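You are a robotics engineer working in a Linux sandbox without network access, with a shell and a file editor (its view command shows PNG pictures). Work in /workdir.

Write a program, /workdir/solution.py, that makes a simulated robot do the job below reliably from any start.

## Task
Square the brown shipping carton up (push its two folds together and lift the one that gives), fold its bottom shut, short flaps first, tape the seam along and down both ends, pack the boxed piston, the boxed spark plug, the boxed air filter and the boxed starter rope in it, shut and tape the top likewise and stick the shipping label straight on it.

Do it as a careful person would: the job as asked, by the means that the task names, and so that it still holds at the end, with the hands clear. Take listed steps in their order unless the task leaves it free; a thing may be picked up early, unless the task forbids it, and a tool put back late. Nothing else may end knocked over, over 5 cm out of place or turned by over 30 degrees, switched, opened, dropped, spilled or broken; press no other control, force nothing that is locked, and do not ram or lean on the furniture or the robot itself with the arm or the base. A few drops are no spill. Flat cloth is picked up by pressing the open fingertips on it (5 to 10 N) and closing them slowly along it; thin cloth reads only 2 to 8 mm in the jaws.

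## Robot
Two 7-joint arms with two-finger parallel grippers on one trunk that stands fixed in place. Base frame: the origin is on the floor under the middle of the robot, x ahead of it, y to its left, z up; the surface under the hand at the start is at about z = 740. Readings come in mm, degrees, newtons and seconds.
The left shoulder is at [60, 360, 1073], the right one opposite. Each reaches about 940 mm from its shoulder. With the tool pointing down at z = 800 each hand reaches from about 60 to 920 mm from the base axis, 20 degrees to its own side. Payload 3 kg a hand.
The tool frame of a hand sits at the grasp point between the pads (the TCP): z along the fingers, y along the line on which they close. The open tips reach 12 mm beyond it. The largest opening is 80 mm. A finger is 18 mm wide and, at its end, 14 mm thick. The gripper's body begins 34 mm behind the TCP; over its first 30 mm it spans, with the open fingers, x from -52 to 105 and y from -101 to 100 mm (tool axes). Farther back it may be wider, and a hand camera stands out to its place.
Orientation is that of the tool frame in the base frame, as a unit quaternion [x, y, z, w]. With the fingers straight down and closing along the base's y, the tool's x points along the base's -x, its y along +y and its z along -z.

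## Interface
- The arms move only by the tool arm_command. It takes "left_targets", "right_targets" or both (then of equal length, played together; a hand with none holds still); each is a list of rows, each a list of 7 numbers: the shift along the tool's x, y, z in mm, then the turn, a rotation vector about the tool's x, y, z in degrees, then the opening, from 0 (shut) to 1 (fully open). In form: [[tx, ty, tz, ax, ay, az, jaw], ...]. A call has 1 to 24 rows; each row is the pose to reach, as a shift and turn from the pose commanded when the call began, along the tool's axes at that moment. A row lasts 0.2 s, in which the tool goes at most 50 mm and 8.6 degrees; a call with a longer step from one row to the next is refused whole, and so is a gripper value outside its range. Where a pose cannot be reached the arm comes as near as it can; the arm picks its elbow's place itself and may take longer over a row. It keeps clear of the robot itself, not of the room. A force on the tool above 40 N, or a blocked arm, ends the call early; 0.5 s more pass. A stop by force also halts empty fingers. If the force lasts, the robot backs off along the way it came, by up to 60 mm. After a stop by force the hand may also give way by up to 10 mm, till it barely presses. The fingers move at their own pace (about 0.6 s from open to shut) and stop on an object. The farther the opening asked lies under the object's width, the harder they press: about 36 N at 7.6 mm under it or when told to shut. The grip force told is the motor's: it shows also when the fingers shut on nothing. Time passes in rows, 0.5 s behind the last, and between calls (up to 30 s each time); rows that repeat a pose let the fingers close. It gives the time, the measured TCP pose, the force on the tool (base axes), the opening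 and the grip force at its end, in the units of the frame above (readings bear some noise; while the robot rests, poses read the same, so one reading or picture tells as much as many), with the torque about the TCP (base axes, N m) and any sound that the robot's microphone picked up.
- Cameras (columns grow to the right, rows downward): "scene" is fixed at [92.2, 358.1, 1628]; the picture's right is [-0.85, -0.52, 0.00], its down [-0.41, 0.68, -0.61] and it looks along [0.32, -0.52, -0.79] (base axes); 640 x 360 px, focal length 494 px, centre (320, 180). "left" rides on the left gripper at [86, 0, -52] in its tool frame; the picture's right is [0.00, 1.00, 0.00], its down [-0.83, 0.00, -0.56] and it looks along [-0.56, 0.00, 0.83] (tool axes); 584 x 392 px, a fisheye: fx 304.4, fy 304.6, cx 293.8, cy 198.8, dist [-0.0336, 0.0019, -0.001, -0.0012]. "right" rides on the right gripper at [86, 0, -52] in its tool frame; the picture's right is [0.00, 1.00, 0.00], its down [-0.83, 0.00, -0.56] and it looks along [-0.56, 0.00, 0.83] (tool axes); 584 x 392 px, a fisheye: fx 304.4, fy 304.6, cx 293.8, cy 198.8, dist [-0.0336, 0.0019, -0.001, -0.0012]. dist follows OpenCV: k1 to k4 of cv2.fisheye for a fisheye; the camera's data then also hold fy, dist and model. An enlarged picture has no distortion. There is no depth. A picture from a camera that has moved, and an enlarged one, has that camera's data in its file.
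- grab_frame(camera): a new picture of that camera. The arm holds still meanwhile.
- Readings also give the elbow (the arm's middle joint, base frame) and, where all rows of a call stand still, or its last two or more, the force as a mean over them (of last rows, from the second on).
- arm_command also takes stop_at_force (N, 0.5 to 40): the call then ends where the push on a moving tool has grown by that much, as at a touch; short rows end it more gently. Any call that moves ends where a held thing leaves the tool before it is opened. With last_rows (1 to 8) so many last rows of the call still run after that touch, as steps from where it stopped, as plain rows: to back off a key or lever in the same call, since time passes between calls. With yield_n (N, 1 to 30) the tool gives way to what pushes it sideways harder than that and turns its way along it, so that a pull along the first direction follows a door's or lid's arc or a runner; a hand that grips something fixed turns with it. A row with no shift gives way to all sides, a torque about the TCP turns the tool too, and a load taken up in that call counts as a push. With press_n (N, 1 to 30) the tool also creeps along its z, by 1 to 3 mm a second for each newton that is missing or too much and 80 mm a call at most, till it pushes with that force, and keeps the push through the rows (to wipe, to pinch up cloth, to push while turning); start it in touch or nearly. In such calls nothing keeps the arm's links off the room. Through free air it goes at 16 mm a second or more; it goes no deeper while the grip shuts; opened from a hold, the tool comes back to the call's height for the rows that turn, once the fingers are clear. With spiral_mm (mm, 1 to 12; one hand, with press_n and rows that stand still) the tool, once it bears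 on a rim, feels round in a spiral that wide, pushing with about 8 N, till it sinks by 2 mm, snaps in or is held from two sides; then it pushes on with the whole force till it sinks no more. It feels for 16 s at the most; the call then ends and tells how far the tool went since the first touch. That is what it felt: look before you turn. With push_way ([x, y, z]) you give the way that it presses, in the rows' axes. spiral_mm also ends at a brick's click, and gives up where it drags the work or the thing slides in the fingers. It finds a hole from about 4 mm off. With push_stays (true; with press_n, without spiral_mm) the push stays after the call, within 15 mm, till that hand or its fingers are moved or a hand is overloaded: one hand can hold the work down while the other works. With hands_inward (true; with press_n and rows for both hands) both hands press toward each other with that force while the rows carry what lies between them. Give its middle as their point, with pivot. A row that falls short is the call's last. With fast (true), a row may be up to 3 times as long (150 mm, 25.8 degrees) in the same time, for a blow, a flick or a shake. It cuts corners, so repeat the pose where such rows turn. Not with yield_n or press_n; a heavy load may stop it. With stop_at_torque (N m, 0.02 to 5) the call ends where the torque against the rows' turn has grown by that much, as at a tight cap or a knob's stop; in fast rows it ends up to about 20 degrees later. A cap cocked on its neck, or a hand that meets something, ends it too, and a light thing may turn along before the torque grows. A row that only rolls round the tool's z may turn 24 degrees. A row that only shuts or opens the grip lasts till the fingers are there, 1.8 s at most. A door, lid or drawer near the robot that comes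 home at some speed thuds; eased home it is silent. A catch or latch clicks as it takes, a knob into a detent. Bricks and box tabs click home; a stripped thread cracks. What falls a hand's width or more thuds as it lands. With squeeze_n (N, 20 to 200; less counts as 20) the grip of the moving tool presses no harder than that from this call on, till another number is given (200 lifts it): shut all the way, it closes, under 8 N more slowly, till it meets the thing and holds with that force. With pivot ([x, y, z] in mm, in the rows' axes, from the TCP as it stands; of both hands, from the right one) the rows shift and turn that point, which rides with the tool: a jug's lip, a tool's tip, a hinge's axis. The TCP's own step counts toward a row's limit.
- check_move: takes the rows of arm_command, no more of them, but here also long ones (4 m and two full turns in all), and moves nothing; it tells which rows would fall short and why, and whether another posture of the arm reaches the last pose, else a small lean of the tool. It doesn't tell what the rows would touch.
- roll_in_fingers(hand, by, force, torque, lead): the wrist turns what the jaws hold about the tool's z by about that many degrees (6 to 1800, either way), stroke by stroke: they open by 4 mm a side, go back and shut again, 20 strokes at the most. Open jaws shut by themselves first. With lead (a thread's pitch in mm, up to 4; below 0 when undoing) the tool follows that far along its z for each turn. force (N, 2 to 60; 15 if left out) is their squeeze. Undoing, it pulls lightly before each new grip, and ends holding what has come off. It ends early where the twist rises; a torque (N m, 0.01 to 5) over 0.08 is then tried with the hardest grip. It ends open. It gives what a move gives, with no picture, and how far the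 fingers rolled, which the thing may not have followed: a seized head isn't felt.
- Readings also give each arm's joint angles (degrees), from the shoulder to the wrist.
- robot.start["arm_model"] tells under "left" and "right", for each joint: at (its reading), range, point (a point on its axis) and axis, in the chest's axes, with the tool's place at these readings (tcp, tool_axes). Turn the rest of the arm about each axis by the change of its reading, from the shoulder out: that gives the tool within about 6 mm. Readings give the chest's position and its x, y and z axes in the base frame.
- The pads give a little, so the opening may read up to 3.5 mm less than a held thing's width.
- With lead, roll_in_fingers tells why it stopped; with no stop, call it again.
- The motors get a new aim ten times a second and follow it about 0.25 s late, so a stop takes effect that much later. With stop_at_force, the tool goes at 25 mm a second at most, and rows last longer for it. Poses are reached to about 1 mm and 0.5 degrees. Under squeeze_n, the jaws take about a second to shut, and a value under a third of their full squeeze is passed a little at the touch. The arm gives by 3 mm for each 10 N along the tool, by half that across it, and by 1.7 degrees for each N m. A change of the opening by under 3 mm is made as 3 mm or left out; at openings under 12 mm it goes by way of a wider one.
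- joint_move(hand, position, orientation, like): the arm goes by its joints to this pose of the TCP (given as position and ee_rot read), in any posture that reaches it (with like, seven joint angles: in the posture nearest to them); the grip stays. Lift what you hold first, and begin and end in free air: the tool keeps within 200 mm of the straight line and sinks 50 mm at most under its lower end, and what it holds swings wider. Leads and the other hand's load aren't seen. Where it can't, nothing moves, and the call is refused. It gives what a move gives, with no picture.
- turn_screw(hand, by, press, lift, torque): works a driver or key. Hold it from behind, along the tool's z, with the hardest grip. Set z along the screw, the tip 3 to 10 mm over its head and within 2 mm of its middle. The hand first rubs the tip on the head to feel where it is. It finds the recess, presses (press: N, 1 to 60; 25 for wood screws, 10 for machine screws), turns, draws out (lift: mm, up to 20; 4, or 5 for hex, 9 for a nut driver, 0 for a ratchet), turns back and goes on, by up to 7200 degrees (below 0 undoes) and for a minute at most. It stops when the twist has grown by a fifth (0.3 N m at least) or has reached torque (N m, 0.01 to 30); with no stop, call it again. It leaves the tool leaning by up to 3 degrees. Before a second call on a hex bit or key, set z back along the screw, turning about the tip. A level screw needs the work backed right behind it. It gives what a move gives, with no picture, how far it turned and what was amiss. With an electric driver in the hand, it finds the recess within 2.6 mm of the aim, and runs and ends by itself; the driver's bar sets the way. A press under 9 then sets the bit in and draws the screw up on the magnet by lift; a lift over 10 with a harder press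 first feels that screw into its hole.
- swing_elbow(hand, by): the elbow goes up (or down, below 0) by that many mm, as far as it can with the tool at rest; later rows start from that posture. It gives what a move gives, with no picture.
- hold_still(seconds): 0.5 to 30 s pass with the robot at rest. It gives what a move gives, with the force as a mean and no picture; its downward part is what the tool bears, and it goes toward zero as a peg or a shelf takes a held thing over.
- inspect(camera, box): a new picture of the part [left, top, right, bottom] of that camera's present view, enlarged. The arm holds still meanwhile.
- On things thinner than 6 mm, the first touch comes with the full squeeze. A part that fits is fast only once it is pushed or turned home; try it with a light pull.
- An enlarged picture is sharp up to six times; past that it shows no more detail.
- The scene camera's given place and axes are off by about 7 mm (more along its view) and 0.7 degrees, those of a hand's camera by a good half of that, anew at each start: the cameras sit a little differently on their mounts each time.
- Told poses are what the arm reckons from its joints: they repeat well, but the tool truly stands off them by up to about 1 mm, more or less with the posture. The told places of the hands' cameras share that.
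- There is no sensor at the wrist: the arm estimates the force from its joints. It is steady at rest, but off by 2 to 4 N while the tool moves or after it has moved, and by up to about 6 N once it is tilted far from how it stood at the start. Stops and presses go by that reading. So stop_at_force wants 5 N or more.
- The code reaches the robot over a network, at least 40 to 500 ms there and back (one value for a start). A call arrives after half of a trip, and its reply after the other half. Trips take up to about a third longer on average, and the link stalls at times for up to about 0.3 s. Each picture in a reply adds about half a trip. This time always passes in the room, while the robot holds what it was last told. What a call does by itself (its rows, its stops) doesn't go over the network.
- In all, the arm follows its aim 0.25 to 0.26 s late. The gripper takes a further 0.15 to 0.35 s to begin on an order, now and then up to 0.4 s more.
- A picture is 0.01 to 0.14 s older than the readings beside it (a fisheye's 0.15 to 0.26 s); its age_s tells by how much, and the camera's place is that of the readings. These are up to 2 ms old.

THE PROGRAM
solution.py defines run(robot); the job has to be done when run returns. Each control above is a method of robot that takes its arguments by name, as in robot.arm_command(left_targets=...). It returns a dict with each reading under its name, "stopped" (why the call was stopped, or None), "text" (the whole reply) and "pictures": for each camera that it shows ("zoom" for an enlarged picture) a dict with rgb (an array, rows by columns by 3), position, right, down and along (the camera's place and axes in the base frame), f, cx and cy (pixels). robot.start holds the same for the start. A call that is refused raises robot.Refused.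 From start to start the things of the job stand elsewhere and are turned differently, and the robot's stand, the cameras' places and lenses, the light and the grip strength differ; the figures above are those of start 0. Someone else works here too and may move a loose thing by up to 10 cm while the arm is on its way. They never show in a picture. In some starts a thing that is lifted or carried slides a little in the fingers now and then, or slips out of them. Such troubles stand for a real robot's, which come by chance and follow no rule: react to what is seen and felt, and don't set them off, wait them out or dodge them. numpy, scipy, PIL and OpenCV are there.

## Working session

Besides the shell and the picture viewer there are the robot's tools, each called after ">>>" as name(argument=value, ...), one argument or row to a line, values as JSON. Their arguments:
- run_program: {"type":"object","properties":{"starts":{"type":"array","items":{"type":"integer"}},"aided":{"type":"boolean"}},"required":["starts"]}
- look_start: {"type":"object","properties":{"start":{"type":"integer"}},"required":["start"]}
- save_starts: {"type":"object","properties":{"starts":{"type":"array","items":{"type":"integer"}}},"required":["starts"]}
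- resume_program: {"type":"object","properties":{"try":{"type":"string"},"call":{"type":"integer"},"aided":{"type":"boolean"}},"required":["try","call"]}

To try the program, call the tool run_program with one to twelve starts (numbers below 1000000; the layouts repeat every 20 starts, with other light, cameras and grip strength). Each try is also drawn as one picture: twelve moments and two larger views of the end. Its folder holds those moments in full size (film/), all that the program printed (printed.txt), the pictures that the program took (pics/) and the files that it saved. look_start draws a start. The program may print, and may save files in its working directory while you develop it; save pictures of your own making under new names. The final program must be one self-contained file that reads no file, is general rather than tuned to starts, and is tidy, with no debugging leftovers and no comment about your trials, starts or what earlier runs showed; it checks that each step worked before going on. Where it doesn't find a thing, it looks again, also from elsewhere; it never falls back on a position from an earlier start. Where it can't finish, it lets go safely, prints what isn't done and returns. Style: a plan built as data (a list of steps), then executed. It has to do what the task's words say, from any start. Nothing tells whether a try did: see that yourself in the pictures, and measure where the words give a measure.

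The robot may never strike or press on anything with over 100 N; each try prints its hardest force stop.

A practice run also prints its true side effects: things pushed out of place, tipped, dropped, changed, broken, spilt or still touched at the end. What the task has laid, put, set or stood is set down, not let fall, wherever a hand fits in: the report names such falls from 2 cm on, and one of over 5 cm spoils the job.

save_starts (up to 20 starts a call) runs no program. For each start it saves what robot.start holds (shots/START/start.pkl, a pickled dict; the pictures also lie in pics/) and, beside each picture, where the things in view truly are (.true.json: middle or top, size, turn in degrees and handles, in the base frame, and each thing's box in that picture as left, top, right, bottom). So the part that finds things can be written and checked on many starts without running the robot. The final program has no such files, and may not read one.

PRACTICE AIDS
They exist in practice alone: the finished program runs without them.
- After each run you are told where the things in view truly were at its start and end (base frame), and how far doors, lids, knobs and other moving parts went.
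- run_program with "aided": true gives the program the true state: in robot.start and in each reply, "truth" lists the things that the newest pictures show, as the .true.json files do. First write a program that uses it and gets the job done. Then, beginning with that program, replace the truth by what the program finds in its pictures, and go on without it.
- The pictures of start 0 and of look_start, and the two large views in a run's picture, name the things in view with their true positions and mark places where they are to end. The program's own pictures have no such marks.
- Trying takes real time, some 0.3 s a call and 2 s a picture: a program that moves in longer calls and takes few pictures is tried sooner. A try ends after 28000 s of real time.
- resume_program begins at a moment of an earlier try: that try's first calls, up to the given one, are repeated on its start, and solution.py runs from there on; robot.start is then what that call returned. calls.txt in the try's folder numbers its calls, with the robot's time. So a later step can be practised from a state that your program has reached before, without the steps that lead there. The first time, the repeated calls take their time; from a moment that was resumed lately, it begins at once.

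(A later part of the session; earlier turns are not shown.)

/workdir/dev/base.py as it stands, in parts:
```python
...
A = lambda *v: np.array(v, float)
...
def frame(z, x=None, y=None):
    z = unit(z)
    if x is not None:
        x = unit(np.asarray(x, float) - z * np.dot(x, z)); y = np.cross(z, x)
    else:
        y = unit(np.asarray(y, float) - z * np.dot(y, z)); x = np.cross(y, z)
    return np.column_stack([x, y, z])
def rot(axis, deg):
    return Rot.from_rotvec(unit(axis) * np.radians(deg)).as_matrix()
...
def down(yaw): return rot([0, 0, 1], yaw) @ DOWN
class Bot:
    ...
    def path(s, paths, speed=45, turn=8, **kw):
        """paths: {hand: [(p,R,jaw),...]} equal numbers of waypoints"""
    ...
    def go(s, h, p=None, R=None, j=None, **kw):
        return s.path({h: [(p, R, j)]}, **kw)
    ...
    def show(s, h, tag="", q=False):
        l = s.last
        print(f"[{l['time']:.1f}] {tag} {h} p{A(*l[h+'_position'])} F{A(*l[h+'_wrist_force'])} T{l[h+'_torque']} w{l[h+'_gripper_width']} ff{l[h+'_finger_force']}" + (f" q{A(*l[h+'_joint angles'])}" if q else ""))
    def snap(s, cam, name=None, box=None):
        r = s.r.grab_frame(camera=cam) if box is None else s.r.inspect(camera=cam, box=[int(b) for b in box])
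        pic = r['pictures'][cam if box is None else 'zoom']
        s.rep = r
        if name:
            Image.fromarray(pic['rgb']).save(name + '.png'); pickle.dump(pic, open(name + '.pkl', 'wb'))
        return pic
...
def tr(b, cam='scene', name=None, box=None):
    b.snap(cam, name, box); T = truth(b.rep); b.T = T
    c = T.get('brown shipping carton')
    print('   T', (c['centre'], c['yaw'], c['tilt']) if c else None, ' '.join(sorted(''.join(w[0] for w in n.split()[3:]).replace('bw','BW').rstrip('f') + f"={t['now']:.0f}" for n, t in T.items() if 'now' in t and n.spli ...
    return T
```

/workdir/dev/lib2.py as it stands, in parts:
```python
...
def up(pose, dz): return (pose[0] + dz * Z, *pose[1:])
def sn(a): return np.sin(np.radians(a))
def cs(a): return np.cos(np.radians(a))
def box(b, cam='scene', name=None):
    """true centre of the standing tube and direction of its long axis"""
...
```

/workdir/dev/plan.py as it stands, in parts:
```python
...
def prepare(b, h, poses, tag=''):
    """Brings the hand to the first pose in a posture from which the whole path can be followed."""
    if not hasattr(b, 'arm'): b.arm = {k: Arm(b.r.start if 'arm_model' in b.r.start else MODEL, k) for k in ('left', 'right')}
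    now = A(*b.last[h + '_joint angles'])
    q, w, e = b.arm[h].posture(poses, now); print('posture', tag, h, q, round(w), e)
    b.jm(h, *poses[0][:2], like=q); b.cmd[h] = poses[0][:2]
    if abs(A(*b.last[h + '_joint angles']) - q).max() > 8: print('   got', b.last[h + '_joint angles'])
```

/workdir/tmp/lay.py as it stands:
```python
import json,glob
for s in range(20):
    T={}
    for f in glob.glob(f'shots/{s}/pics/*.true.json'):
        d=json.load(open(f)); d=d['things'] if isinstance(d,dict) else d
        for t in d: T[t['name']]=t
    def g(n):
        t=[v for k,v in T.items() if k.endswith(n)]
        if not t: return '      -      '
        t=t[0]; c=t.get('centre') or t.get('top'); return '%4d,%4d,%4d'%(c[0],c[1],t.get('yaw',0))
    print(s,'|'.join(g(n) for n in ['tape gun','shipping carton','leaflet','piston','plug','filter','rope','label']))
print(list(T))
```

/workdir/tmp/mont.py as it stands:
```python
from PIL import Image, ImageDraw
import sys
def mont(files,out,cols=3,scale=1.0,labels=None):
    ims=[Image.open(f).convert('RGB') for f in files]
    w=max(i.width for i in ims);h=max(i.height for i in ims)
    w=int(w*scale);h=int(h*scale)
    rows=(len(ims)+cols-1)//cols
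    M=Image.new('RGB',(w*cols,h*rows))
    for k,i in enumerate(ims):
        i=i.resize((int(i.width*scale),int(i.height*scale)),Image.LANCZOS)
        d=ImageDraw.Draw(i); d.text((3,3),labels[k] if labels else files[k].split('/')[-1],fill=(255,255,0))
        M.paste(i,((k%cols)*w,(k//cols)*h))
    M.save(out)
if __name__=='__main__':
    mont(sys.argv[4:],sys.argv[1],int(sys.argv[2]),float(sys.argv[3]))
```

```bash
cd /workdir; cat dev/plan.py dev/lib2.py dev/e10.py dev/e11.py dev/e12.py dev/e7.py; cat dev/mk.sh dev/lg dev/mv
```

```text
def dense(poses, mm=25, deg=6):
    out = [poses[0][:2]]
    for a, b in zip(poses, poses[1:]):
        rv = Rot.from_matrix(a[1].T @ b[1]).as_rotvec()
        n = int(np.ceil(max(1, np.linalg.norm(b[0] - a[0]) / mm, np.degrees(np.linalg.norm(rv)) / deg)))
        out += [(a[0] + t * (b[0] - a[0]), a[1] @ Rot.from_rotvec(rv * t).as_matrix()) for t in np.arange(1, n + 1) / n]
    return out
class Arm:
    """Kinematics of one arm, for many postures at once."""
    def __init__(s, start, h):
        m = start['arm_model'][h]; chest = A(*start['chest position'])
        s.at = A(*m['at']); s.lo, s.hi = np.array(m['range'], float).T
        s.point = np.array(m['point']) + chest; s.axis = np.array([unit(a) for a in m['axis']])
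        s.tcp = A(*m['tcp']) + chest; s.R = np.array(m['tool_axes']).T
    def forward(s, Q):
        R = np.tile(np.eye(3), (len(Q), 1, 1)); t = np.zeros((len(Q), 3)); P, W = [], []
        for i in range(7):
            P.append(R @ s.point[i] + t); W.append(R @ s.axis[i])
            R = R @ Rot.from_rotvec(np.radians(Q[:, i:i + 1] - s.at[i]) * s.axis[i]).as_matrix()
            t = P[-1] - R @ s.point[i]
        return R @ s.tcp + t, R @ s.R, np.stack(P, 1), np.stack(W, 1)
    def step(s, Q, p, R, damp=1e-5):
        pp, RR, P, W = s.forward(Q)
        e = np.c_[(p - pp) / 1000, Rot.from_matrix(R @ RR.transpose(0, 2, 1)).as_rotvec()]
        Jt = np.concatenate([np.cross(W, pp[:, None] - P) / 1000, W], 2)
        dq = np.degrees(Jt @ np.linalg.solve(Jt.transpose(0, 2, 1) @ Jt + damp * np.eye(6), e[..., None]))[..., 0]
        big = abs(dq).max(1)
        return Q + dq * np.minimum(1, 25 / (big + 1e-9))[:, None], big, P
    def comfort(s, Q, P):
        elbow, wrist = P[:, 3], P[:, 4]
        return np.min([np.minimum(Q - s.lo, s.hi - Q).min(1), Q[:, 5] - 3, (elbow[:, 2] - 1020) / 4, (480 - elbow[:, 1]) / 3, (wrist[:, 2] - 820) / 2], 0)
    def follow(s, Q, poses):
        worst = np.full(len(Q), 99.0); mean = 0; path = dense(poses)
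        for p, R in path:
            Q, big, _ = s.step(Q, p, R); Q, rest, P = s.step(Q, p, R)
            c = np.minimum(s.comfort(Q, P), np.minimum(45 - 1.2 * big, 40 - 10 * rest)); worst = np.minimum(worst, c); mean += c / len(path)
        return Q, worst, mean
    def posture(s, poses, now=None):
        Q = np.random.default_rng(0).uniform([-70, -20, -70, 70, -130, 10, -190], [70, 50, 70, 160, 130, 150, 100], (150, 7))
        for i in range(30):
            Q, big, P = s.step(Q, *poses[0][:2], 1e-2 if i < 15 else 1e-5)
            Q = np.clip(Q, s.lo, s.hi)
        Q = Q[big < .1]
        if not len(Q): return None, -99, None
        E, worst, mean = s.follow(Q, poses)
        score = np.minimum(worst, 22) + .05 * mean - .01 * abs(Q[:, 2]) - (0 if now is None else .01 * abs(Q - now).max(1))
        i = score.argmax()
        return Q[i], worst[i], E[i]
def prepare(b, h, poses, tag=''):
    """Brings the hand to the first pose in a posture from which the whole path can be followed."""
    if not hasattr(b, 'arm'): b.arm = {k: Arm(b.r.start if 'arm_model' in b.r.start else MODEL, k) for k in ('left', 'right')}
    now = A(*b.last[h + '_joint angles'])
    q, w, e = b.arm[h].posture(poses, now); print('posture', tag, h, q, round(w), e)
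    b.jm(h, *poses[0][:2], like=q); b.cmd[h] = poses[0][:2]
    if abs(A(*b.last[h + '_joint angles']) - q).max() > 8: print('   got', b.last[h + '_joint angles'])
TIP = A(-8.7, 0, 12.4)
def edge(c, n, back, tilt, j=.45):
    t = np.radians(tilt); R = frame(-back * np.cos(t) - n * np.sin(t), x=n * np.cos(t) - back * np.sin(t))
    return c - R @ TIP, R, j
def two(b, W, **kw): return b.path({'left': [x[0] for x in W], 'right': [x[1] for x in W]}, **kw)
def both(b, tag=''):
    b.show('left', tag, q=True); b.show('right', tag, q=True)
def up(pose, dz): return (pose[0] + dz * Z, *pose[1:])
def sn(a): return np.sin(np.radians(a))
def cs(a): return np.cos(np.radians(a))
def box(b, cam='scene', name=None):
    """true centre of the standing tube and direction of its long axis"""
    T = tr(b, cam, name); f = T.get('brown shipping carton'); i = T.get('brown shipping carton inside')
    g = lambda n: A(*T['brown shipping carton ' + n]['centre']) if 'brown shipping carton ' + n in T else None
    if g('left wall') is not None and g('right wall') is not None: c = (g('left wall') + g('right wall')) / 2
    elif f and g('back wall') is not None: c = (A(*f['centre']) + g('back wall')) / 2
    else: c = A(*i['top'][:2], 876)
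    yaw = (f or i)['yaw']; print('   box', c, yaw)
    return c, rot(Z, yaw) @ X
def tipat(P, R, j, corner):
    return P - R @ A(*corner), R, j
TIP = A(-8.7, 0, 12.4)
def edge(c, n, back, tilt, j=.45):
    t = np.radians(tilt); R = frame(-back * np.cos(t) - n * np.sin(t), x=n * np.cos(t) - back * np.sin(t))
    return c - R @ TIP, R, j
def two(b, W, **kw): return b.path({'left': [x[0] for x in W], 'right': [x[1] for x in W]}, **kw)
def both(b, tag=''):
    b.show('left', tag, q=True); b.show('right', tag, q=True)
def up(pose, dz): return (pose[0] + dz * Z, *pose[1:])
def run(robot):
    b = Bot(robot); c = A(580, -95, 742); u = -Y
    Lf = A(*(c - 120 * u)[:2], 743.5)
    def arc(th, r=170): return r * (u * np.cos(np.radians(th)) + Z * np.sin(np.radians(th)))
    def poses(th, s, tilt, sq, t2, along=8.4, press=0):
        L = Lf + s * u
        l = edge(L + Z * (17.4 * np.sin(np.radians(tilt)) - .5) + (sq / 2 - 3.5 * np.sin(np.radians(th))) * u, -u, Z, tilt)
        p, R, j = edge(L + u * (240 - sq / 2 + 3.5 * np.sin(np.radians(th))) + arc(th) + (3.5 - press) * Z, u, Z, -t2)
        return l, (p + along * R[:, 2], R, j)
    a = poses(2, 0, 3, -20, 12)
    W = [poses(*x) for x in [(2, 0, 3, 22, 12), (7, 0, 3, 22, 12), (12, 0, 3, 18, 12), (20, 8, 3, 12, 14), (30, 16, 3, 10, 18), (45, 40, 3, 8, 24), (60, 70, 14, 6, 30), (75, 90, 28, 4, 38), (84, 100, 34, 2, 44, 8.4, 3), (90, 100, 34, 0, 46, 8.4, 6)]]
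    for i, h in enumerate(('left', 'right')): prepare(b, h, [up(a[i], 250), a[i]] + [w[i] for w in W])
    two(b, [[up(x, 40) for x in a]], speed=30); two(b, [a], speed=6)
    two(b, W[:1], speed=3); two(b, W[1:2], speed=2); two(b, W[2:-1], speed=5, turn=2); both(b); tr(b)
    two(b, W[-1:], speed=3, turn=2); both(b); tr(b)
    b.go('left', b.cmd['left'][0] + A(0, 30, 10), speed=3); both(b); tr(b)
    b.go('left', b.cmd['left'][0] + A(0, 120, 200), speed=20)
    for th in (100, 110, 120, 130, 140):
        b.path({'right': [poses(th, 100, 0, 0, 46, 8.4, 6)[1]]}, speed=5); b.show('right', th); tr(b)
    b.snap('scene', 'over')
    b.path({'right': [poses(th, 100, 0, 0, 46, 8.4, 0)[1] for th in (125, 110, 95, 80)]}, speed=5); tr(b)
    b.go('right', b.cmd['right'][0] + A(0, -50, 60), speed=10); tr(b); robot.hold_still(seconds=20); tr(b, 'scene', 'rest')
def run(robot):
    b = Bot(robot); C = A(582, -187, 828); goal = A(540, -195, 875)
    b.go('right', b.cmd['right'][0] + 100 * Z)
    def hold(c, a, t, sq):
        Q = rot(Y, a); return [edge(c + Q @ A(0, s * (123.5 - sq / 2), 50), s * Y, Q @ Z, t) for s in (1, -1)]
    a = hold(C, 0, 65, -40)
    W = [hold(C, 0, 65, 12), hold(C + 50 * Z, 0, 65, 12)] + [hold(goal + Z * dz, an, t, 12) for an, t, dz in [(0, 68, 50), (30, 72, 50), (60, 78, 50), (90, 80, 40), (90, 80, 10)]]
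    for i, h in enumerate(('left', 'right')): prepare(b, h, [up(a[i], 150), a[i]] + [w[i] for w in W])
    two(b, [a], speed=20); two(b, W[:1], speed=3); both(b, 'squeeze'); tr(b)
    two(b, W[1:], speed=10, turn=4); both(b, 'turned'); tr(b)
    two(b, [hold(goal - 10 * Z, 90, 80, 12)], stop_at_force=5); both(b, 'down'); tr(b)
    two(b, [((b.cmd['left'][0] + 30 * Y, None, None), (b.cmd['right'][0] - 30 * Y, None, None))], speed=3)
    two(b, [((b.cmd['left'][0] + 40 * Y + 200 * Z, None, None), (b.cmd['right'][0] - 40 * Y + 200 * Z, None, None))], speed=25); T = tr(b, 'scene', 'free')
    for k in T:
        if 'carton' in k: print(k[22:], T[k].get('centre'), T[k].get('pivot'))
    R = rot(Y, 18) @ DOWN
    def short(n, a, r=55, off=0):
        P = goal + 47 * Z + 120 * n + r * (Z * cs(a) - n * sn(a)) + (3.5 + off) * (n * cs(a) + Z * sn(a))
        return P + n * 13.5 * np.clip((90 - a) / 10, -1, 1) - R @ A(-8.7, 0, 12.4), R, 0
    for h, n in (('left', Y), ('right', -Y)):
        s0 = short(n, 0, 60, 15)
        prepare(b, h, [up(s0, 100), s0, short(n, 90)]); b.path({h: [s0]}, speed=20)
        b.path({h: [short(n, a) for a in range(0, 91, 15)]}, speed=10); b.show(h, 90); tr(b)
        b.go(h, b.cmd[h][0] + 70 * Z, speed=15); tr(b)
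        b.path({h: [short(n, 90)]}, speed=15)
        b.path({h: [short(n, a, 50) for a in range(90, 141, 10)]}, speed=5, stop_at_force=8); b.show(h, 140); tr(b)
        b.go(h, b.cmd[h][0] + 170 * Z, speed=15); b.go(h, b.cmd[h][0] + 150 * n); tr(b, 'scene', h)
def run(robot):
    b = Bot(robot); c, u = box(b); goal = A(520, -195, 876)
    def grip(c, yaw, j, dz=0):
        Q = rot(Z, yaw); return c + Q @ A(87, 0, 51 + 85 - 18 + dz), Q @ down(90), j
    prepare(b, 'right', [grip(c, 0, .8, 90), grip(c, 0, .8), grip(goal, -45, 0), grip(goal, -90, 0)])
    b.path({'right': [grip(c, 0, .8)]}, speed=15); b.path({'right': [grip(c, 0, 0)] * 4})
    b.path({'right': [grip(c + (goal - c) * t, -90 * t, 0) for t in np.linspace(0, 1, 10)]}, speed=15, turn=5); b.show('right'); box(b)
    b.path({'right': [grip(goal, -90, .8)] * 3 + [grip(goal, -90, .8, 90)]}, speed=15); c, u = box(b)
    c = A(c[0], c[1], 876); HL = c + 51 * Z; HS = c + 47 * Z
    def out(n, a, r=68, off=0):
        R = frame(-Z, x=n); P = HL + 85 * n + r * (Z * cs(a) + n * sn(a)) + off * (-n * cs(a) + Z * sn(a))
        return tipat(P, R, 0, (8.7 * np.clip((90 - a) / 10, -1, 1), 0, 12.4))
    S = [[out(n, 0, 68, 12) for n in (Y, -Y)]] + [[out(n, a) for n in (Y, -Y)] for a in range(10, 101, 10)]
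    for i, h in enumerate(('left', 'right')): prepare(b, h, [up(S[0][i], 80)] + [s[i] for s in S])
    two(b, S[:1], speed=15); two(b, S[1:], speed=10); both(b); tr(b)
    two(b, [[up(s, 180) for s in S[-1]]], speed=20); c, u = box(b, 'scene', 'out'); HL = A(c[0], c[1], 927); HS = HL - 4 * Z
    b.go('left', b.cmd['left'][0] + 120 * Y)
    R = frame(-Z, x=-Y)
    def roof(n, a, press=0): return tipat(HS + 120 * n + 86 * (Z * cs(a) - n * sn(a)) + (1.75 * n * cs(a) + Z * (3.5 * sn(a) - press)) + n * 12 * sn(a) ** 4 - 20 * Y, R, 0, (0, 0, 12.4))
    def flat(n, a, r): return tipat(HS + (120 - r) * n + Z * (3.5 + r / np.tan(np.radians(a))) - 13.5 * n - 20 * Y, R, 0, (0, 0, 12.4))
    for n, wait in ((X, 0), (-X, 15)):
        b.path({'right': [up(roof(n, 0), 50)]}); b.path({'right': [up(roof(n, 0), 6)]}, speed=10)
        b.path({'right': [roof(n, a, max(0, 2.5 - a / 10)) for a in range(0, 91, 10)]}, speed=6); b.show('right', 90); tr(b)
        if wait: robot.hold_still(seconds=wait)
        b.go('right', b.cmd['right'][0] + 80 * Z, speed=15); tr(b)
        b.path({'right': [up(flat(n, 90, 45), 80), flat(n, 90, 45)]}, speed=10)
        b.path({'right': [flat(n, 130, 45)]}, speed=5, stop_at_force=8); b.show('right', 130); tr(b)
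        b.go('right', b.cmd['right'][0] + 140 * Z, speed=15); box(b, 'scene', 'short')
ROLLER = A(-177, -32, 0)
def gun_pose(c, t, psi, n=Z):
    """roller centre c, travel t, handle leaning psi toward t"""
    h = np.cross(t, n); R = frame(h, x=n * np.cos(np.radians(psi)) + t * np.sin(np.radians(psi)))
    return c - R @ ROLLER, R, 0
def gun(b, cam='scene', name=None):
    T = tr(b, cam, name); g = T.get('red tape gun')
    if g:
        p, R = b.pose('right'); print('   gun in tool', R.T @ (A(*g['centre']) - p), R.T @ (A(*g['handles'][0]) - p), g['tilt'])
def run(robot):
    b = Bot(robot)
    G = A(505.5, -526, 769) + rot(Z, 2) @ A(52, 0, 0)
    b.go('right', G + 150 * Z, down(2), .55); b.go('right', G + 30 * Z); b.go('right', G, speed=8); b.show('right')
    b.path({'right': [(None, None, 0)] * 6}); b.show('right'); gun(b, 'right', 'g0')
    b.go('right', G + 100 * Z, speed=10); b.show('right'); gun(b, 'right', 'g1')
    t = -X; c = A(680, -270, 754 + 12)
    b.go('right', G + 300 * Z, speed=20); gun(b, 'right')
    b.path({'right': [gun_pose(c + 100 * Z, t, 0)]}, speed=20, turn=4); b.show('right', q=True); gun(b, 'right', 'g2')
    p, R = look_pose([620, -60, 980], [620, -270, 760], [0, 0, -1]); print(p)
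    b.go('left', A(560, 100, 1050), down(-90)); b.go('left', p, R); b.show('left', q=True); b.snap('left', 'l0')
    b.path({'right': [gun_pose(c + 10 * Z, t, 0)]}, speed=15); b.show('right')
    b.path({'right': [gun_pose(c - 20 * Z, t, 0)]}, stop_at_force=6); b.show('right')
    b.go('right', b.cmd['right'][0] - 3 * Z, speed=1); b.show('right'); b.snap('left', 'l1')
    for i in range(4):
        b.go('right', b.cmd['right'][0] + 30 * t, speed=5); b.show('right'); gun(b, 'left', f'l{i+2}')
    b.snap('left', 'z', [200, 110, 390, 290])
#!/bin/bash
cd /workdir; cat "$@" > solution.py; python3 -m py_compile solution.py && echo ok
#!/bin/bash
cd /workdir; d=$(ls -d runs/* | tail -1); echo $d; cut -c1-${2:-170} $d/log.txt | tail -${1:-40}
#!/bin/bash
cd /workdir; d=$(ls -d runs/* | tail -1); c=$1; s=$2; shift; shift; f=""; for x in "$@"; do f="$f $d/$x.png"; done; python3 tmp/mont.py tmp/a.png $c $s $f
```

```bash
cd /workdir; cat runs/021_start33/log.txt | cut -c1-220; ls runs/021_start33 runs/021_start33/film; cat runs/021_start33/calls.txt | tail -20; python3 tmp/lay.py
```

```text
   T ([457.0, -191.0, 876.0], -90.0, 90) bb=0 fb=0 lb=0 lt=0 lw=88 rb=-0 rt=-0 rw=88
   box [ 543.5 -193.5  876. ] -90.0
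posture  right [ 16.4   7.4  -0.1 107.1   0.   65.4 -73.7] 34 [ 14.7  -7.9  -5.1 140.   -0.9  47.9  10.3]
[113.8]  right p[ 519.8 -281.9  994.1] F[ 0.2 -0.9 -0.7] T[0.09, 0.03, -0.13] w3.2 ff43.0
   T ([550.0, -109.0, 876.0], 180.0, 90) bb=0 bt=0 fb=0 lb=0 lw=87 rb=4 rt=-0 rw=87
   box [ 546.  -195.5  876. ] 180.0
   T ([550.0, -109.0, 876.0], 180.0, 90) bb=0 bt=0 fb=0 ft=0 lb=0 lw=87 rb=4 rw=87
   box [ 546.  -195.5  876. ] 180.0
posture  left [ 45.2  25.7   0.2  80.5  -0.1  73.8 -44.7] 38 [ 40.5  22.9  -1.5 109.5   0.8  47.7 -51.4]
runs/021_start33:
calls.txt
film
film.png
log.txt
pics
printed.txt
solution.py

runs/021_start33/film:
00_65s.png
01_74s.png
02_80s.png
03_86s.png
04_92s.png
05_99s.png
06_100s.png
07_100s.png
08_108s.png
09_114s.png
10_118s.png
11_120s.png
33 74.0 s joint_move
34 76.8 s arm_command
35 79.5 s arm_command
36 80.1 s grab_frame
37 86.2 s arm_command
38 90.2 s arm_command
39 90.8 s grab_frame
40 92.4 s arm_command
41 92.9 s grab_frame
42 96.2 s arm_command
43 99.1 s arm_command
44 99.7 s grab_frame
45 100.5 s grab_frame
46 103.5 s joint_move
47 105.7 s arm_command
48 108.2 s arm_command
49 113.8 s arm_command
50 114.3 s grab_frame
51 118.0 s arm_command
52 118.5 s grab_frame
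0       -      | 420,-132, -89| 779,-184, -82| 419, 200, -29| 392, 298,  90| 530,  92, 147| 361, 101,-157| 646, 185, -99
1  494,-506,   2| 370, -94, -80| 842,-188, -92| 414, 261, 123| 376, 151, -75| 515, 216,-117| 550,  36, -71| 659, 170,-106
2  444,-506,   2| 400,-113, -81| 759,-203,-102| 337,  72,-147| 286, 224, -74| 413, 319,-176| 450, 114,  18| 567, 167, -97
3       -      | 505, -54, -82|      -      | 410, 161,-121| 430, 283,  68| 533, 198,-176| 553, 120,  91| 633, 239, -87
4       -      | 589,-122, -97|      -      | 440,  63, 103| 629, 345, -25| 636, 242, 171| 528, 167, 108| 710,  98, -94
5       -      | 390, -67, -90| 785,-230, -96| 473, 143, -25| 376, 122,  89| 414, 241,-115| 507, 383, -95| 657, 142, -54
6  544,-506,   2| 477,-141, -10|      -      | 421,  69, -45| 410, 267,-120| 545, 341, 159| 531, 146,-133| 703, 159, -86
7       -      | 630, -45, -90|      -      | 482, 267, -86| 600, 364, -82| 566, 221,-174| 736, 314,  76| 770, 200, -90
8       -      | 483,-115, -98|      -      | 358, 124,-129| 373, 234,-138| 535, 256,  11| 506,  74,  97| 654, 141, -59
9       -      | 602, -99,-119|      -      | 660, 317,  73| 414, 133, -86| 653, 166,-174| 535, 155,  61| 796,  69, -52
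10       -      | 494, -84,-102| 827,-256, -86| 482, 272,  89| 484, 361,-106| 555, 142,  74| 447, 157,-144| 736,  59, -90
11       -      | 543,  16, -73| 914,-200, -87| 728,  46, 156| 396, 196, -42| 530, 336, -47| 552, 210, -86| 665, 265,-100
12       -      | 526,-108, -63|      -      | 702, 282,  49| 425, 104, 106| 627, 197,-174| 506, 104, 100| 733, 150, -77
13       -      | 580, -95, -90|      -      | 519, 248,-150| 625, 142,-115| 640, 289,-136| 502, 122, 109| 720, 150, -90
14  594,-506,   2| 669, -99, -94|      -      | 445, 160, 167| 452, 254,  89| 567, 220,-159| 549, 108,  12| 741, 195, -64
15       -      | 558, -82,-103|      -      | 438, 133, -67| 655, 300, 103| 556, 242,-158| 542, 113, -68| 760, 175, -74
16  494,-506,   2| 429,-137, -95| 807,-297, -80| 339,  64, -28| 332, 168, 100| 539, 292,-178| 482, 113,  58| 686,  93, -66
17       -      | 485, -92, -84|      -      | 475, 125, -27| 471, 299,-166| 579, 263,  88| 575, 132,  79| 706, 104,-102
18       -      | 547,-132, -78|      -      | 510,  48,  49| 432, 210,  66| 686, 247,   5| 636, 109,-129| 752, 130, -95
19       -      | 625, -93,-107|      -      | 496, 128,  58| 448, 313, -64| 547, 308, 109| 579, 135,-175| 676, 148,-105
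['brown shipping carton', 'boxed piston', 'brown shipping carton inside', 'boxed spark plug', 'boxed air filter', 'boxed starter rope', 'shipping label', 'label feeder', 'brown shipping carton back bottom flap', 'brown shipping carton back wall', 'brown shipping carton left bottom flap', 'brown shipping carton front bottom flap', 'brown shipping carton back top flap', 'brown shipping carton left wall', 'brown shipping carton front top flap', 'brown shipping carton left top flap']
```

View /workdir/start0/pics/000_scene.png

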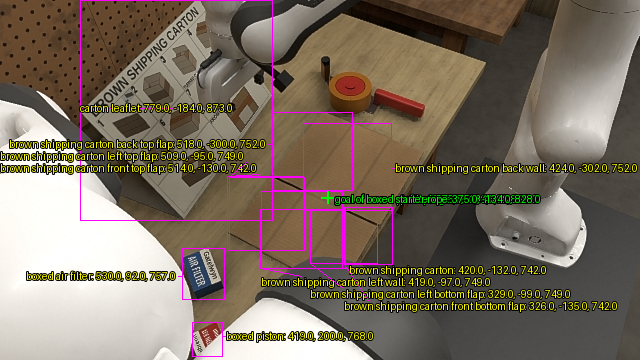

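```bash
cd /workdir; ls runs/003_start1 runs/004_start1 runs/005_start13 runs/014_start33 tmp | head -150; cat dev/e2.py | head -40
```

```text
runs/003_start1:
calls.txt
feeder.pkl
feeder.png
feeder_z.pkl
feeder_z.png
film
film.png
gun_top.pkl
gun_top.png
gun_top_z0.pkl
gun_top_z0.png
gun_top_z1.pkl
gun_top_z1.png
leaf.pkl
leaf.png
leaf_z0.pkl
leaf_z0.png
leaf_z1.pkl
leaf_z1.png
leaf_z2.pkl
leaf_z2.png
leaf_z3.pkl
leaf_z3.png
pics
printed.txt
scene.pkl
scene.png
solution.py

runs/004_start1:
calls.txt
film
film.png
g0.pkl
g0.png
g1.pkl
g1.png
g2.pkl
g2.png
g3.pkl
g3.png
g4.pkl
g4.png
g5.pkl
g5.png
g6.pkl
g6.png
gz0.pkl
gz0.png
gz1.pkl
gz1.png
gz2.pkl
gz2.png
gz3.pkl
gz3.png
gz4.pkl
gz4.png
gz5.pkl
gz5.png
gz6.pkl
gz6.png
pics
printed.txt
solution.py

runs/005_start13:
calls.txt
film
film.png
h0.pkl
h0.png
h1.pkl
h1.png
h2.pkl
h2.png
hp0.pkl
hp1.pkl
hp2.pkl
pics
printed.txt
solution.py

runs/014_start33:
calls.txt
film
film.png
g0.pkl
g0.png
g1.pkl
g1.png
g2.pkl
g2.png
l0.pkl
l0.png
l1.pkl
l1.png
l2.pkl
l2.png
l3.pkl
l3.png
l4.pkl
l4.png
l5.pkl
l5.png
log.txt
pics
printed.txt
solution.py
z.pkl
z.png

tmp:
a.png
b.png
lay.py
log.txt
mont.py
scenes.png
t.py
def zoomat(b, cam, name, P, half):
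    pic = b.snap(cam)
    d = A(*P) - pic['position']; x, y, z = d @ pic['right'], d @ pic['down'], d @ pic['along']
    if 'dist' in pic:
        r = np.hypot(x, y); th = np.arctan2(r, z); k = th / max(r, 1e-9)
        u, v = pic['cx'] + pic['f'] * x * k, pic['cy'] + pic['f'] * y * k
    else: u, v = pic['cx'] + pic['f'] * x / z, pic['cy'] + pic['f'] * y / z
    h = half / np.linalg.norm(d) * pic['f']; H, W = pic['rgb'].shape[:2]
    return b.snap(cam, name, [max(0, u - h), max(0, v - h), min(W, u + h), min(H, v + h)])
def run(robot):
    b = Bot(robot)
    tip = A(630, -545, 770)
    views = [([625, -540, 1000], tip, [1, 0, 0]), ([570, -680, 900], tip, [1, 0, 0]), ([600, -400, 920], tip, [1, 0, 0]), ([700, -470, 920], tip, [1, 0, -0.]),
             ([420, -520, 1000], [420, -526, 770], [1, 0, 0]), ([440, -690, 900], [470, -526, 770], [1, 0, 0]), ([400, -380, 920], [450, -526, 770], [1, 0, 0]), ([560, -740, 850], [560, -526, 770], [1, 0, 0])]
    for i, (e, t, dh) in enumerate(views):
        p, R = look_pose(e, t, dh)
        print(i, p, R[:, 2])
        if p[2] < 830: print('low'); continue
        b.go('right', b.cmd['right'][0] + A(0, 0, 40)); b.go('right', p + A(0, 0, 40), R); b.go('right', p, R); b.show('right')
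        b.snap('right', f'g{i}'); zoomat(b, 'right', f'gz{i}', t, 60 if i < 4 else 110)
```

```bash
cd /workdir; python3 tmp/mont.py tmp/a.png 2 1 runs/003_start1/leaf_z0.png runs/003_start1/leaf_z1.png runs/003_start1/leaf_z2.png runs/003_start1/leaf_z3.png; python3 tmp/mont.py tmp/b.png 2 1 runs/004_start1/gz0.png runs/004_start1/gz1.png runs/003_start1/gun_top.png runs/004_start1/gz2.png
```

```text
(no output)
```

View /workdir/tmp/a.png

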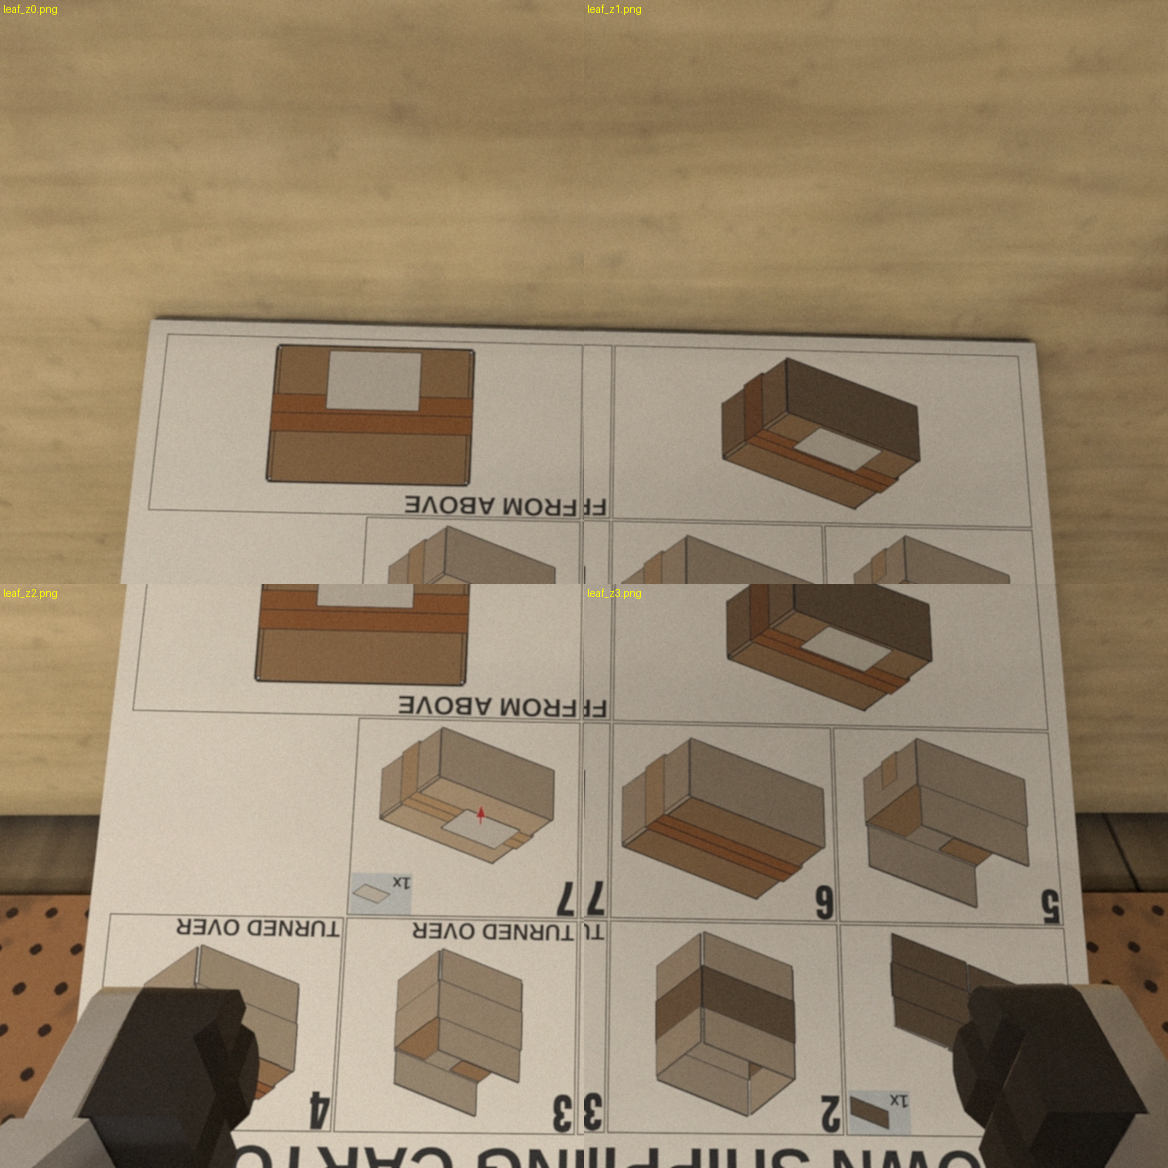

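View /workdir/tmp/b.png

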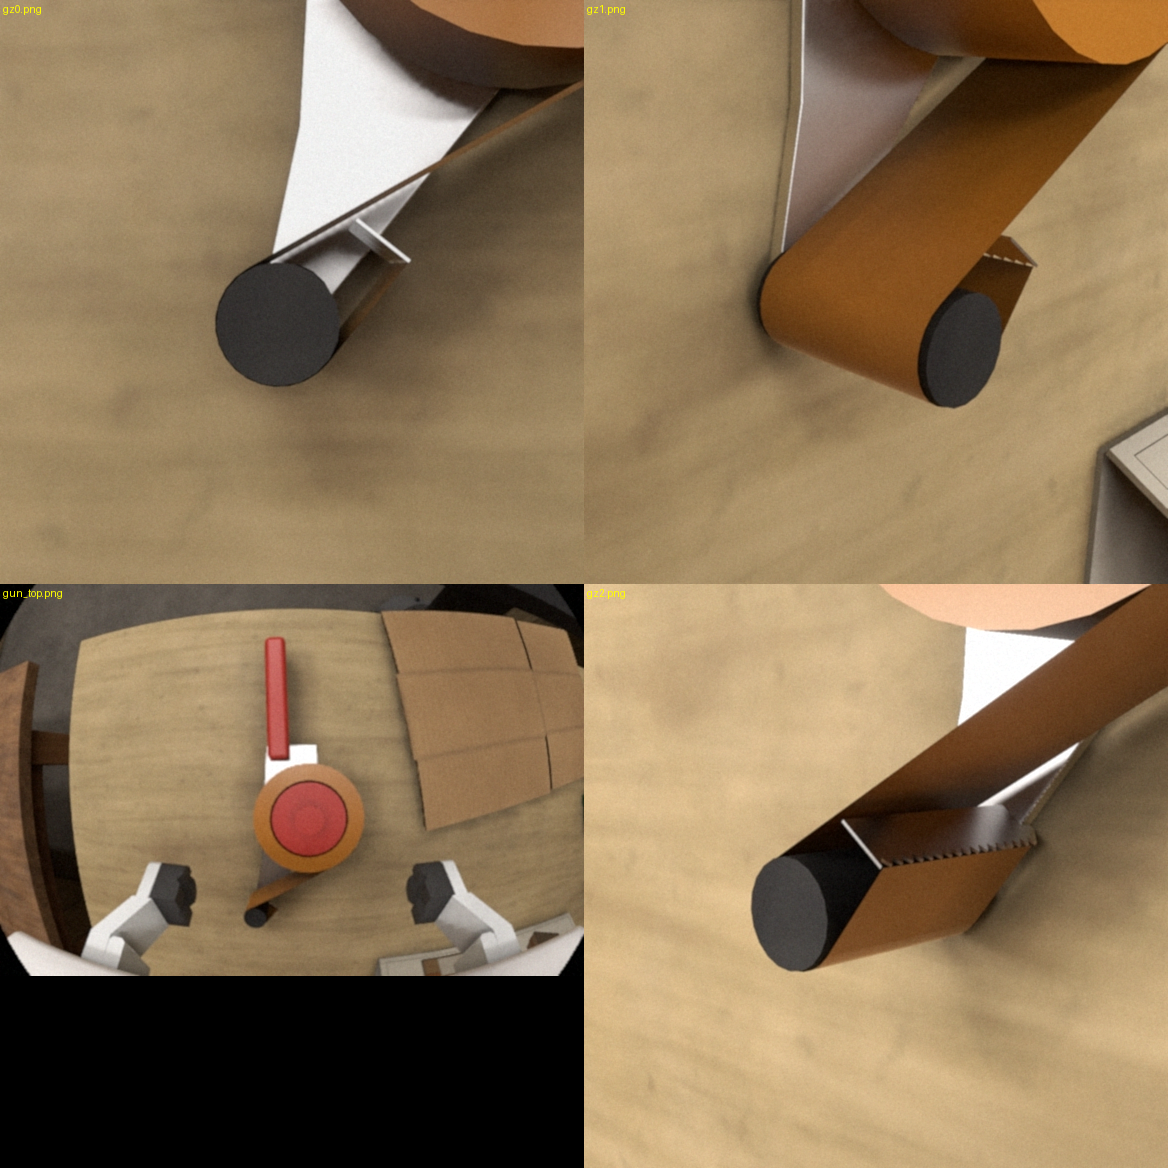

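```bash
cd /workdir; cat >> dev/lib2.py <<'EOF'
def touch(H, m, R, a, r, side=1, off=0):
    """shut fingertips on a flap hinged at H, folded by a toward m; side 1: on its outer face"""
    d = Z * cs(a) + m * sn(a); N = side * (Z * sn(a) - m * cs(a))
    P = H + r * d + N * (3.5 * (side > 0) + off + abs(N @ R[:, 0]) * 8.7 + abs(N @ R[:, 1]) * 13.5)
    return P - 12.4 * R[:, 2], R, 0
def axis(u, like): return u if u @ like > 0 else -u
EOF
cat > dev/e13.py <<'EOF'
def run(robot):
    b = Bot(robot); c, u = box(b); goal = A(540, -195, 876)
    b.go('left', b.cmd['left'][0] + A(0, 150, 50))
    def grip(c, yaw, j, dz=0):
        Q = rot(Z, yaw); return c + Q @ A(-87, 0, 51 + 85 - 18 + dz), Q @ down(90), j
    prepare(b, 'right', [grip(c, 0, .8, 90), grip(c, 0, .8), grip(goal, 45, 0)])
    b.path({'right': [grip(c, 0, .8)]}, speed=15); b.path({'right': [grip(c, 0, 0)] * 4})
    b.path({'right': [grip(c + (goal - c) * t, 45 * t, 0) for t in np.linspace(0, 1, 6)]}, speed=15, turn=5); b.show('right')
    b.path({'right': [grip(goal, 45, .8)] * 3 + [grip(goal, 45, .8, 90)]}, speed=15); c, u = box(b)
    def geo():
        c, u = box(b); t = axis(u, A(-1, 1, 0)); return A(c[0], c[1], 876), t, np.cross(Z, t)
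    c, t, s = geo(); R = frame(-Z, x=s)
    H = c + 51 * Z + 85 * s
    W = [touch(H, -s, R, a, r, -1) for a, r in [(12, 76), (0, 76), (-20, 70), (-45, 62), (-70, 55)]]
    prepare(b, 'right', [up(W[0], 60)] + W); b.path({'right': W[:1]}, speed=20); b.path({'right': W[1:]}, speed=8)
    b.go('right', b.cmd['right'][0] + 100 * Z, speed=25); c, t, s = geo()
    R = frame(-Z + .17 * s, x=s)
    for n in (t, -t):
        H = c + 47 * Z + 120 * n - 5 * s
        W = [touch(H, -n, R, a, r) for a, r in [(-12, 78), (0, 78), (20, 73), (45, 65), (70, 56), (90, 48), (110, 48), (132, 52)]]
        b.path({'right': [up(W[0], 60)]}); b.path({'right': W[:1]}, speed=20); b.path({'right': W[1:-2]}, speed=8); tr(b)
        b.path({'right': W[-2:]}, stop_at_force=8); b.show('right', 132); tr(b)
        b.go('right', b.cmd['right'][0] + 170 * Z, speed=25); c, t, s = geo()
    b.snap('scene', 'short')
    R = frame(-Z, x=s)
    for n, a0 in ((-s, -12), (s, -45)):
        H = c + 51 * Z + 85 * n
        W = [touch(H, -n, R, a, r) for a, r in [(a0, 78), (0, 76), (20, 72), (45, 64), (70, 56), (89, 50)]]
        b.path({'right': [up(W[0], 80)]}); b.path({'right': W[:1]}, speed=20); b.path({'right': W[1:]}, speed=8); b.show('right', 90); tr(b)
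        b.go('right', b.cmd['right'][0] + 140 * Z, speed=25); c, t, s = geo()
    b.go('right', A(500, -520, 1050), down(2), .55); tr(b, 'scene', 'long')
EOF
dev/mk.sh dev/base.py dev/model.py dev/plan.py dev/lib2.py dev/e13.py
```

```text
ok
```

>>> resume_program(
  try="020_start33",
  call=44,
  aided=true,
)

```text
start 33: the program ran to its end; ended at 189 s after 45 calls; force stops 4, the hardest at 50 N; side effects: none; picture: runs/022_start33/film.png
truly, at the start (base frame, mm): brown shipping carton middle [580.0, -95.0, 742.0], turned -90.0 degrees; boxed piston middle [519.0, 248.0, 768.0], turned -150.0 degrees; brown shipping carton inside top [535.0, -95.0, 828.0], turned -90.0 degrees; boxed spark plug middle [625.0, 142.0, 753.0], turned -115.0 degrees; boxed air filter middle [640.0, 289.0, 757.0], turned -136.0 degrees; boxed starter rope middle [502.0, 122.0, 755.0], turned 109.0 degrees; shipping label middle [720.0, 150.0, 815.0], turned -90.0 degrees; brown shipping carton back top flap middle [674.0, -265.0, 752.0], turned to 0.0 degrees (shut 90.0, open 0.0); brown shipping carton back wall middle [580.0, -265.0, 752.0], turned to 178.0 degrees (shut 90.0, open 0.0); brown shipping carton front top flap middle [674.0, -95.0, 742.0], turned to 0.0 degrees (shut 90.0, open 0.0); brown shipping carton left top flap middle [670.0, -60.0, 749.0], turned to 0.0 degrees (shut 90.0, open 0.0); brown shipping carton left wall middle [580.0, -60.0, 749.0], turned to 2.0 degrees (shut 90.0, open 0.0); brown shipping carton back bottom flap middle [486.0, -265.0, 752.0], turned to 0.0 degrees (shut 90.0, open 0.0); carton leaflet middle [959.0, -230.0, 873.0], turned -90.0 degrees; label feeder middle [746.0, 150.0, 777.0], turned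 -90.0 degrees; brown shipping carton front bottom flap middle [486.0, -95.0, 742.0], turned to 0.0 degrees (shut 90.0, open 0.0)
truly, at the end (base frame, mm): brown shipping carton middle [443.0, -300.0, 876.0], turned -40.0 degrees; boxed piston middle [519.0, 248.0, 768.0], turned -150.0 degrees; brown shipping carton inside top [499.0, -233.0, 921.0], turned -40.0 degrees; boxed spark plug middle [625.0, 142.0, 753.0], turned -115.0 degrees; boxed air filter middle [640.0, 289.0, 757.0], turned -136.0 degrees; boxed starter rope middle [502.0, 122.0, 755.0], turned 109.0 degrees; shipping label middle [720.0, 150.0, 815.0], turned -90.0 degrees; brown shipping carton right bottom flap middle [601.0, -321.0, 966.0], turned to 0.6 degrees (shut 90.0, open 0.0); brown shipping carton front bottom flap middle [442.0, -301.0, 970.0], turned to -1.5 degrees (shut 90.0, open 0.0); brown shipping carton right wall middle [602.0, -321.0, 876.0], turned to 80.9 degrees (shut 90.0, open 0.0); red tape gun middle [596.0, -530.0, 769.0], turned 2.0 degrees; brown shipping carton right top flap middle [601.0, -320.0, 786.0], turned to 0.9 degrees (shut 90.0, open 0.0); brown shipping carton front top flap middle [440.0, -303.0, 783.0], turned to -6.9 degrees (shut 90.0, open 0.0); brown shipping carton back bottom flap middle [573.0, -186.0, 970.0], turned to 1.4 degrees (shut 90.0, open 0.0); brown shipping carton left bottom flap middle [419.0, -169.0, 966.0], turned to 8.0 degrees (shut 90.0, open 0.0); brown shipping carton back wall middle [574.0, -185.0, 876.0], turned to 99.1 degrees (shut 90.0, open 0.0)
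truly, parts that move: brown shipping carton back top flap turns from 90 (shut) to 0 (open) degrees: 0 at the start, -1 to 2 on the way, -0.8 at the end; brown shipping carton back wall turns from 90 (shut) to 0 (open) degrees: 178 at the start, 91.9 to 178 on the way, 99.1 at the end; brown shipping carton front top flap turns from 90 (shut) to 0 (open) degrees: 0 at the start, -11.1 to 1.4 on the way, -6.9 at the end; brown shipping carton left top flap turns from 90 (shut) to 0 (open) degrees: 0 at the start, -0.1 to 0 on the way, -0.1 at the end; brown shipping carton left wall turns from 90 (shut) to 0 (open) degrees: 2 at the start, 2 to 88.1 on the way, 80.9 at the end; brown shipping carton back bottom flap turns from 90 (shut) to 0 (open) degrees: 0 at the start, 0 to 1.6 on the way, 1.4 at the end; brown shipping carton front bottom flap turns from 90 (shut) to 0 (open) degrees: 0 at the start, -2.7 to 0.1 on the way, -1.5 at the end; brown shipping carton left bottom flap turns from 90 (shut) to 0 (open) degrees: 0 at the start, 0 to 9.7 on the way, 8 at the end
```

```bash
cd /workdir; dev/lg 60 200
```

```text
runs/022_start33
   T ([457.0, -191.0, 876.0], -90.0, 90) bb=0 fb=0 lb=0 lt=0 lw=88 rb=-0 rt=-0 rw=88
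   box [ 543.5 -193.5  876. ] -90.0
posture  right [ 22.4 -21.    0.3 138.8   0.1  62.1 -67.3] 27 [  23.9  -14.1  -10.   146.4   -3.3   47.6 -118.6]
[113.4]  right p[ 478.4 -256.5  994. ] F[-1.3 -0.5  0.2] T[-0.07, -0.07, -0.16] w3.1 ff43.4
   T ([477.0, -255.0, 876.0], -45.0, 90) bb=0 fb=0 ft=0 lb=0 lt=0 lw=81 rb=-0 rw=81
   box [ 547.  -203.5  876. ] -45.0
   T ([477.0, -255.0, 876.0], -45.0, 90) bb=0 fb=0 ft=0 lb=0 lt=0 lw=81 rb=-0 rw=81
   box [ 547.  -203.5  876. ] -45.0
posture  right [-57.5 -37.8  63.2 133.   35.5  70.3 -58.6] 22 [-55.1 -36.6  66.1 151.7  42.6  53.7 -67.6]
   T ([428.0, -303.0, 876.0], -46.0, 90) bb=-0 fb=-1 ft=1 lb=0 lt=0 lw=81 rb=-0 rt=-0 rw=81
   box [ 499.  -253.5  876. ] -46.0
STOP stopped in row 19 (right hand): the force on the tool passed its limit at 43 N (the readings are from after the stop); the command
   T ([482.0, -358.0, 876.0], -43.0, 90) bb=-0 bt=2 fb=-1 ft=-1 lb=9 lt=0 lw=81 rb=-0
STOP stopped in row 1 (right hand): the force on the tool changed by as much as was asked; the commanded pose now lies on the row's lin
[141.1] 132 right p[ 459.9 -197.1  975.4] F[-0.3  0.4  3.2] T[-0.13, -0.01, 0.03] w0.0 ff0.0
   T ([482.0, -360.0, 876.0], -43.0, 90) bb=-0 bt=1 fb=-1 ft=-0 lb=8 lt=-0 lw=81 rb=-0
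   T ([482.0, -360.0, 876.0], -43.0, 90) bb=-0 fb=-1 lb=8 lt=-0 lw=81 rb=-0 rw=81
   box [ 550.5 -306.   876. ] -43.0
STOP stopped in row 18 (right hand): the force on the tool passed its limit at 50 N (the readings are from after the stop); the command
   T ([433.0, -308.0, 876.0], -41.0, 90) bb=-0 bt=2 fb=-1 ft=-1 lb=8 rb=1 rt=-0 rw=81
STOP stopped in row 1 (right hand): the force on the tool changed by as much as was asked; the commanded pose now lies on the row's lin
[155.7] 132 right p[ 608.4 -352.4  976.5] F[1.8 1.1 1.9] T[-0.02, 0.17, -0.04] w0.0 ff0.0
   T ([433.0, -308.0, 876.0], -40.0, 90) bb=-0 bt=2 fb=-1 ft=-0 lb=8 rb=1 rt=-0 rw=81
   T ([433.0, -308.0, 876.0], -40.0, 90) bb=-0 fb=-1 lb=8 lw=81 rb=1 rt=-0 rw=81
   box [ 499.5 -251.   876. ] -40.0
STOP stopped in row 16 (right hand): the force on the tool passed its limit at 50 N (the readings are from after the stop); the command
[168.4] 90 right p[ 525.7 -221.5  978.5] F[-0.1  0.1  6.2] T[-0.09, 0.0, -0.08] w0.0 ff0.2
   T ([397.0, -351.0, 876.0], -40.0, 90) bb=2 bt=-1 fb=-1 lb=8 lw=81 rb=1 rt=-0 rw=81
   T ([397.0, -350.0, 876.0], -40.0, 90) bb=2 bt=-1 fb=-1 lb=8 lw=81 rb=1 rt=-0 rw=81
   box [ 463.  -293.5  876. ] -40.0
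STOP stopped in row 22 (right hand): the force on the tool passed its limit at 41 N (the readings are from after the stop); the command
[181.8] 90 right p[ 443.8 -318.4  977. ] F[-1.6  1.1  5.6] T[-0.19, -0.43, -0.07] w0.0 ff0.0
   T ([443.0, -299.0, 876.0], -40.0, 90) bb=1 fb=-2 ft=-9 lb=8 lt=-0 lw=81 rb=1 rt=1 rw=81
   T ([443.0, -300.0, 876.0], -40.0, 90) bb=1 fb=-2 ft=-7 lb=8 lt=-0 lw=81 rb=1 rt=1 rw=81
   box [ 508.5 -242.5  876. ] -40.0
   T ([443.0, -300.0, 876.0], -40.0, 90) bb=1 fb=-2 ft=-7 lb=8 rb=1 rt=1 rw=81
```

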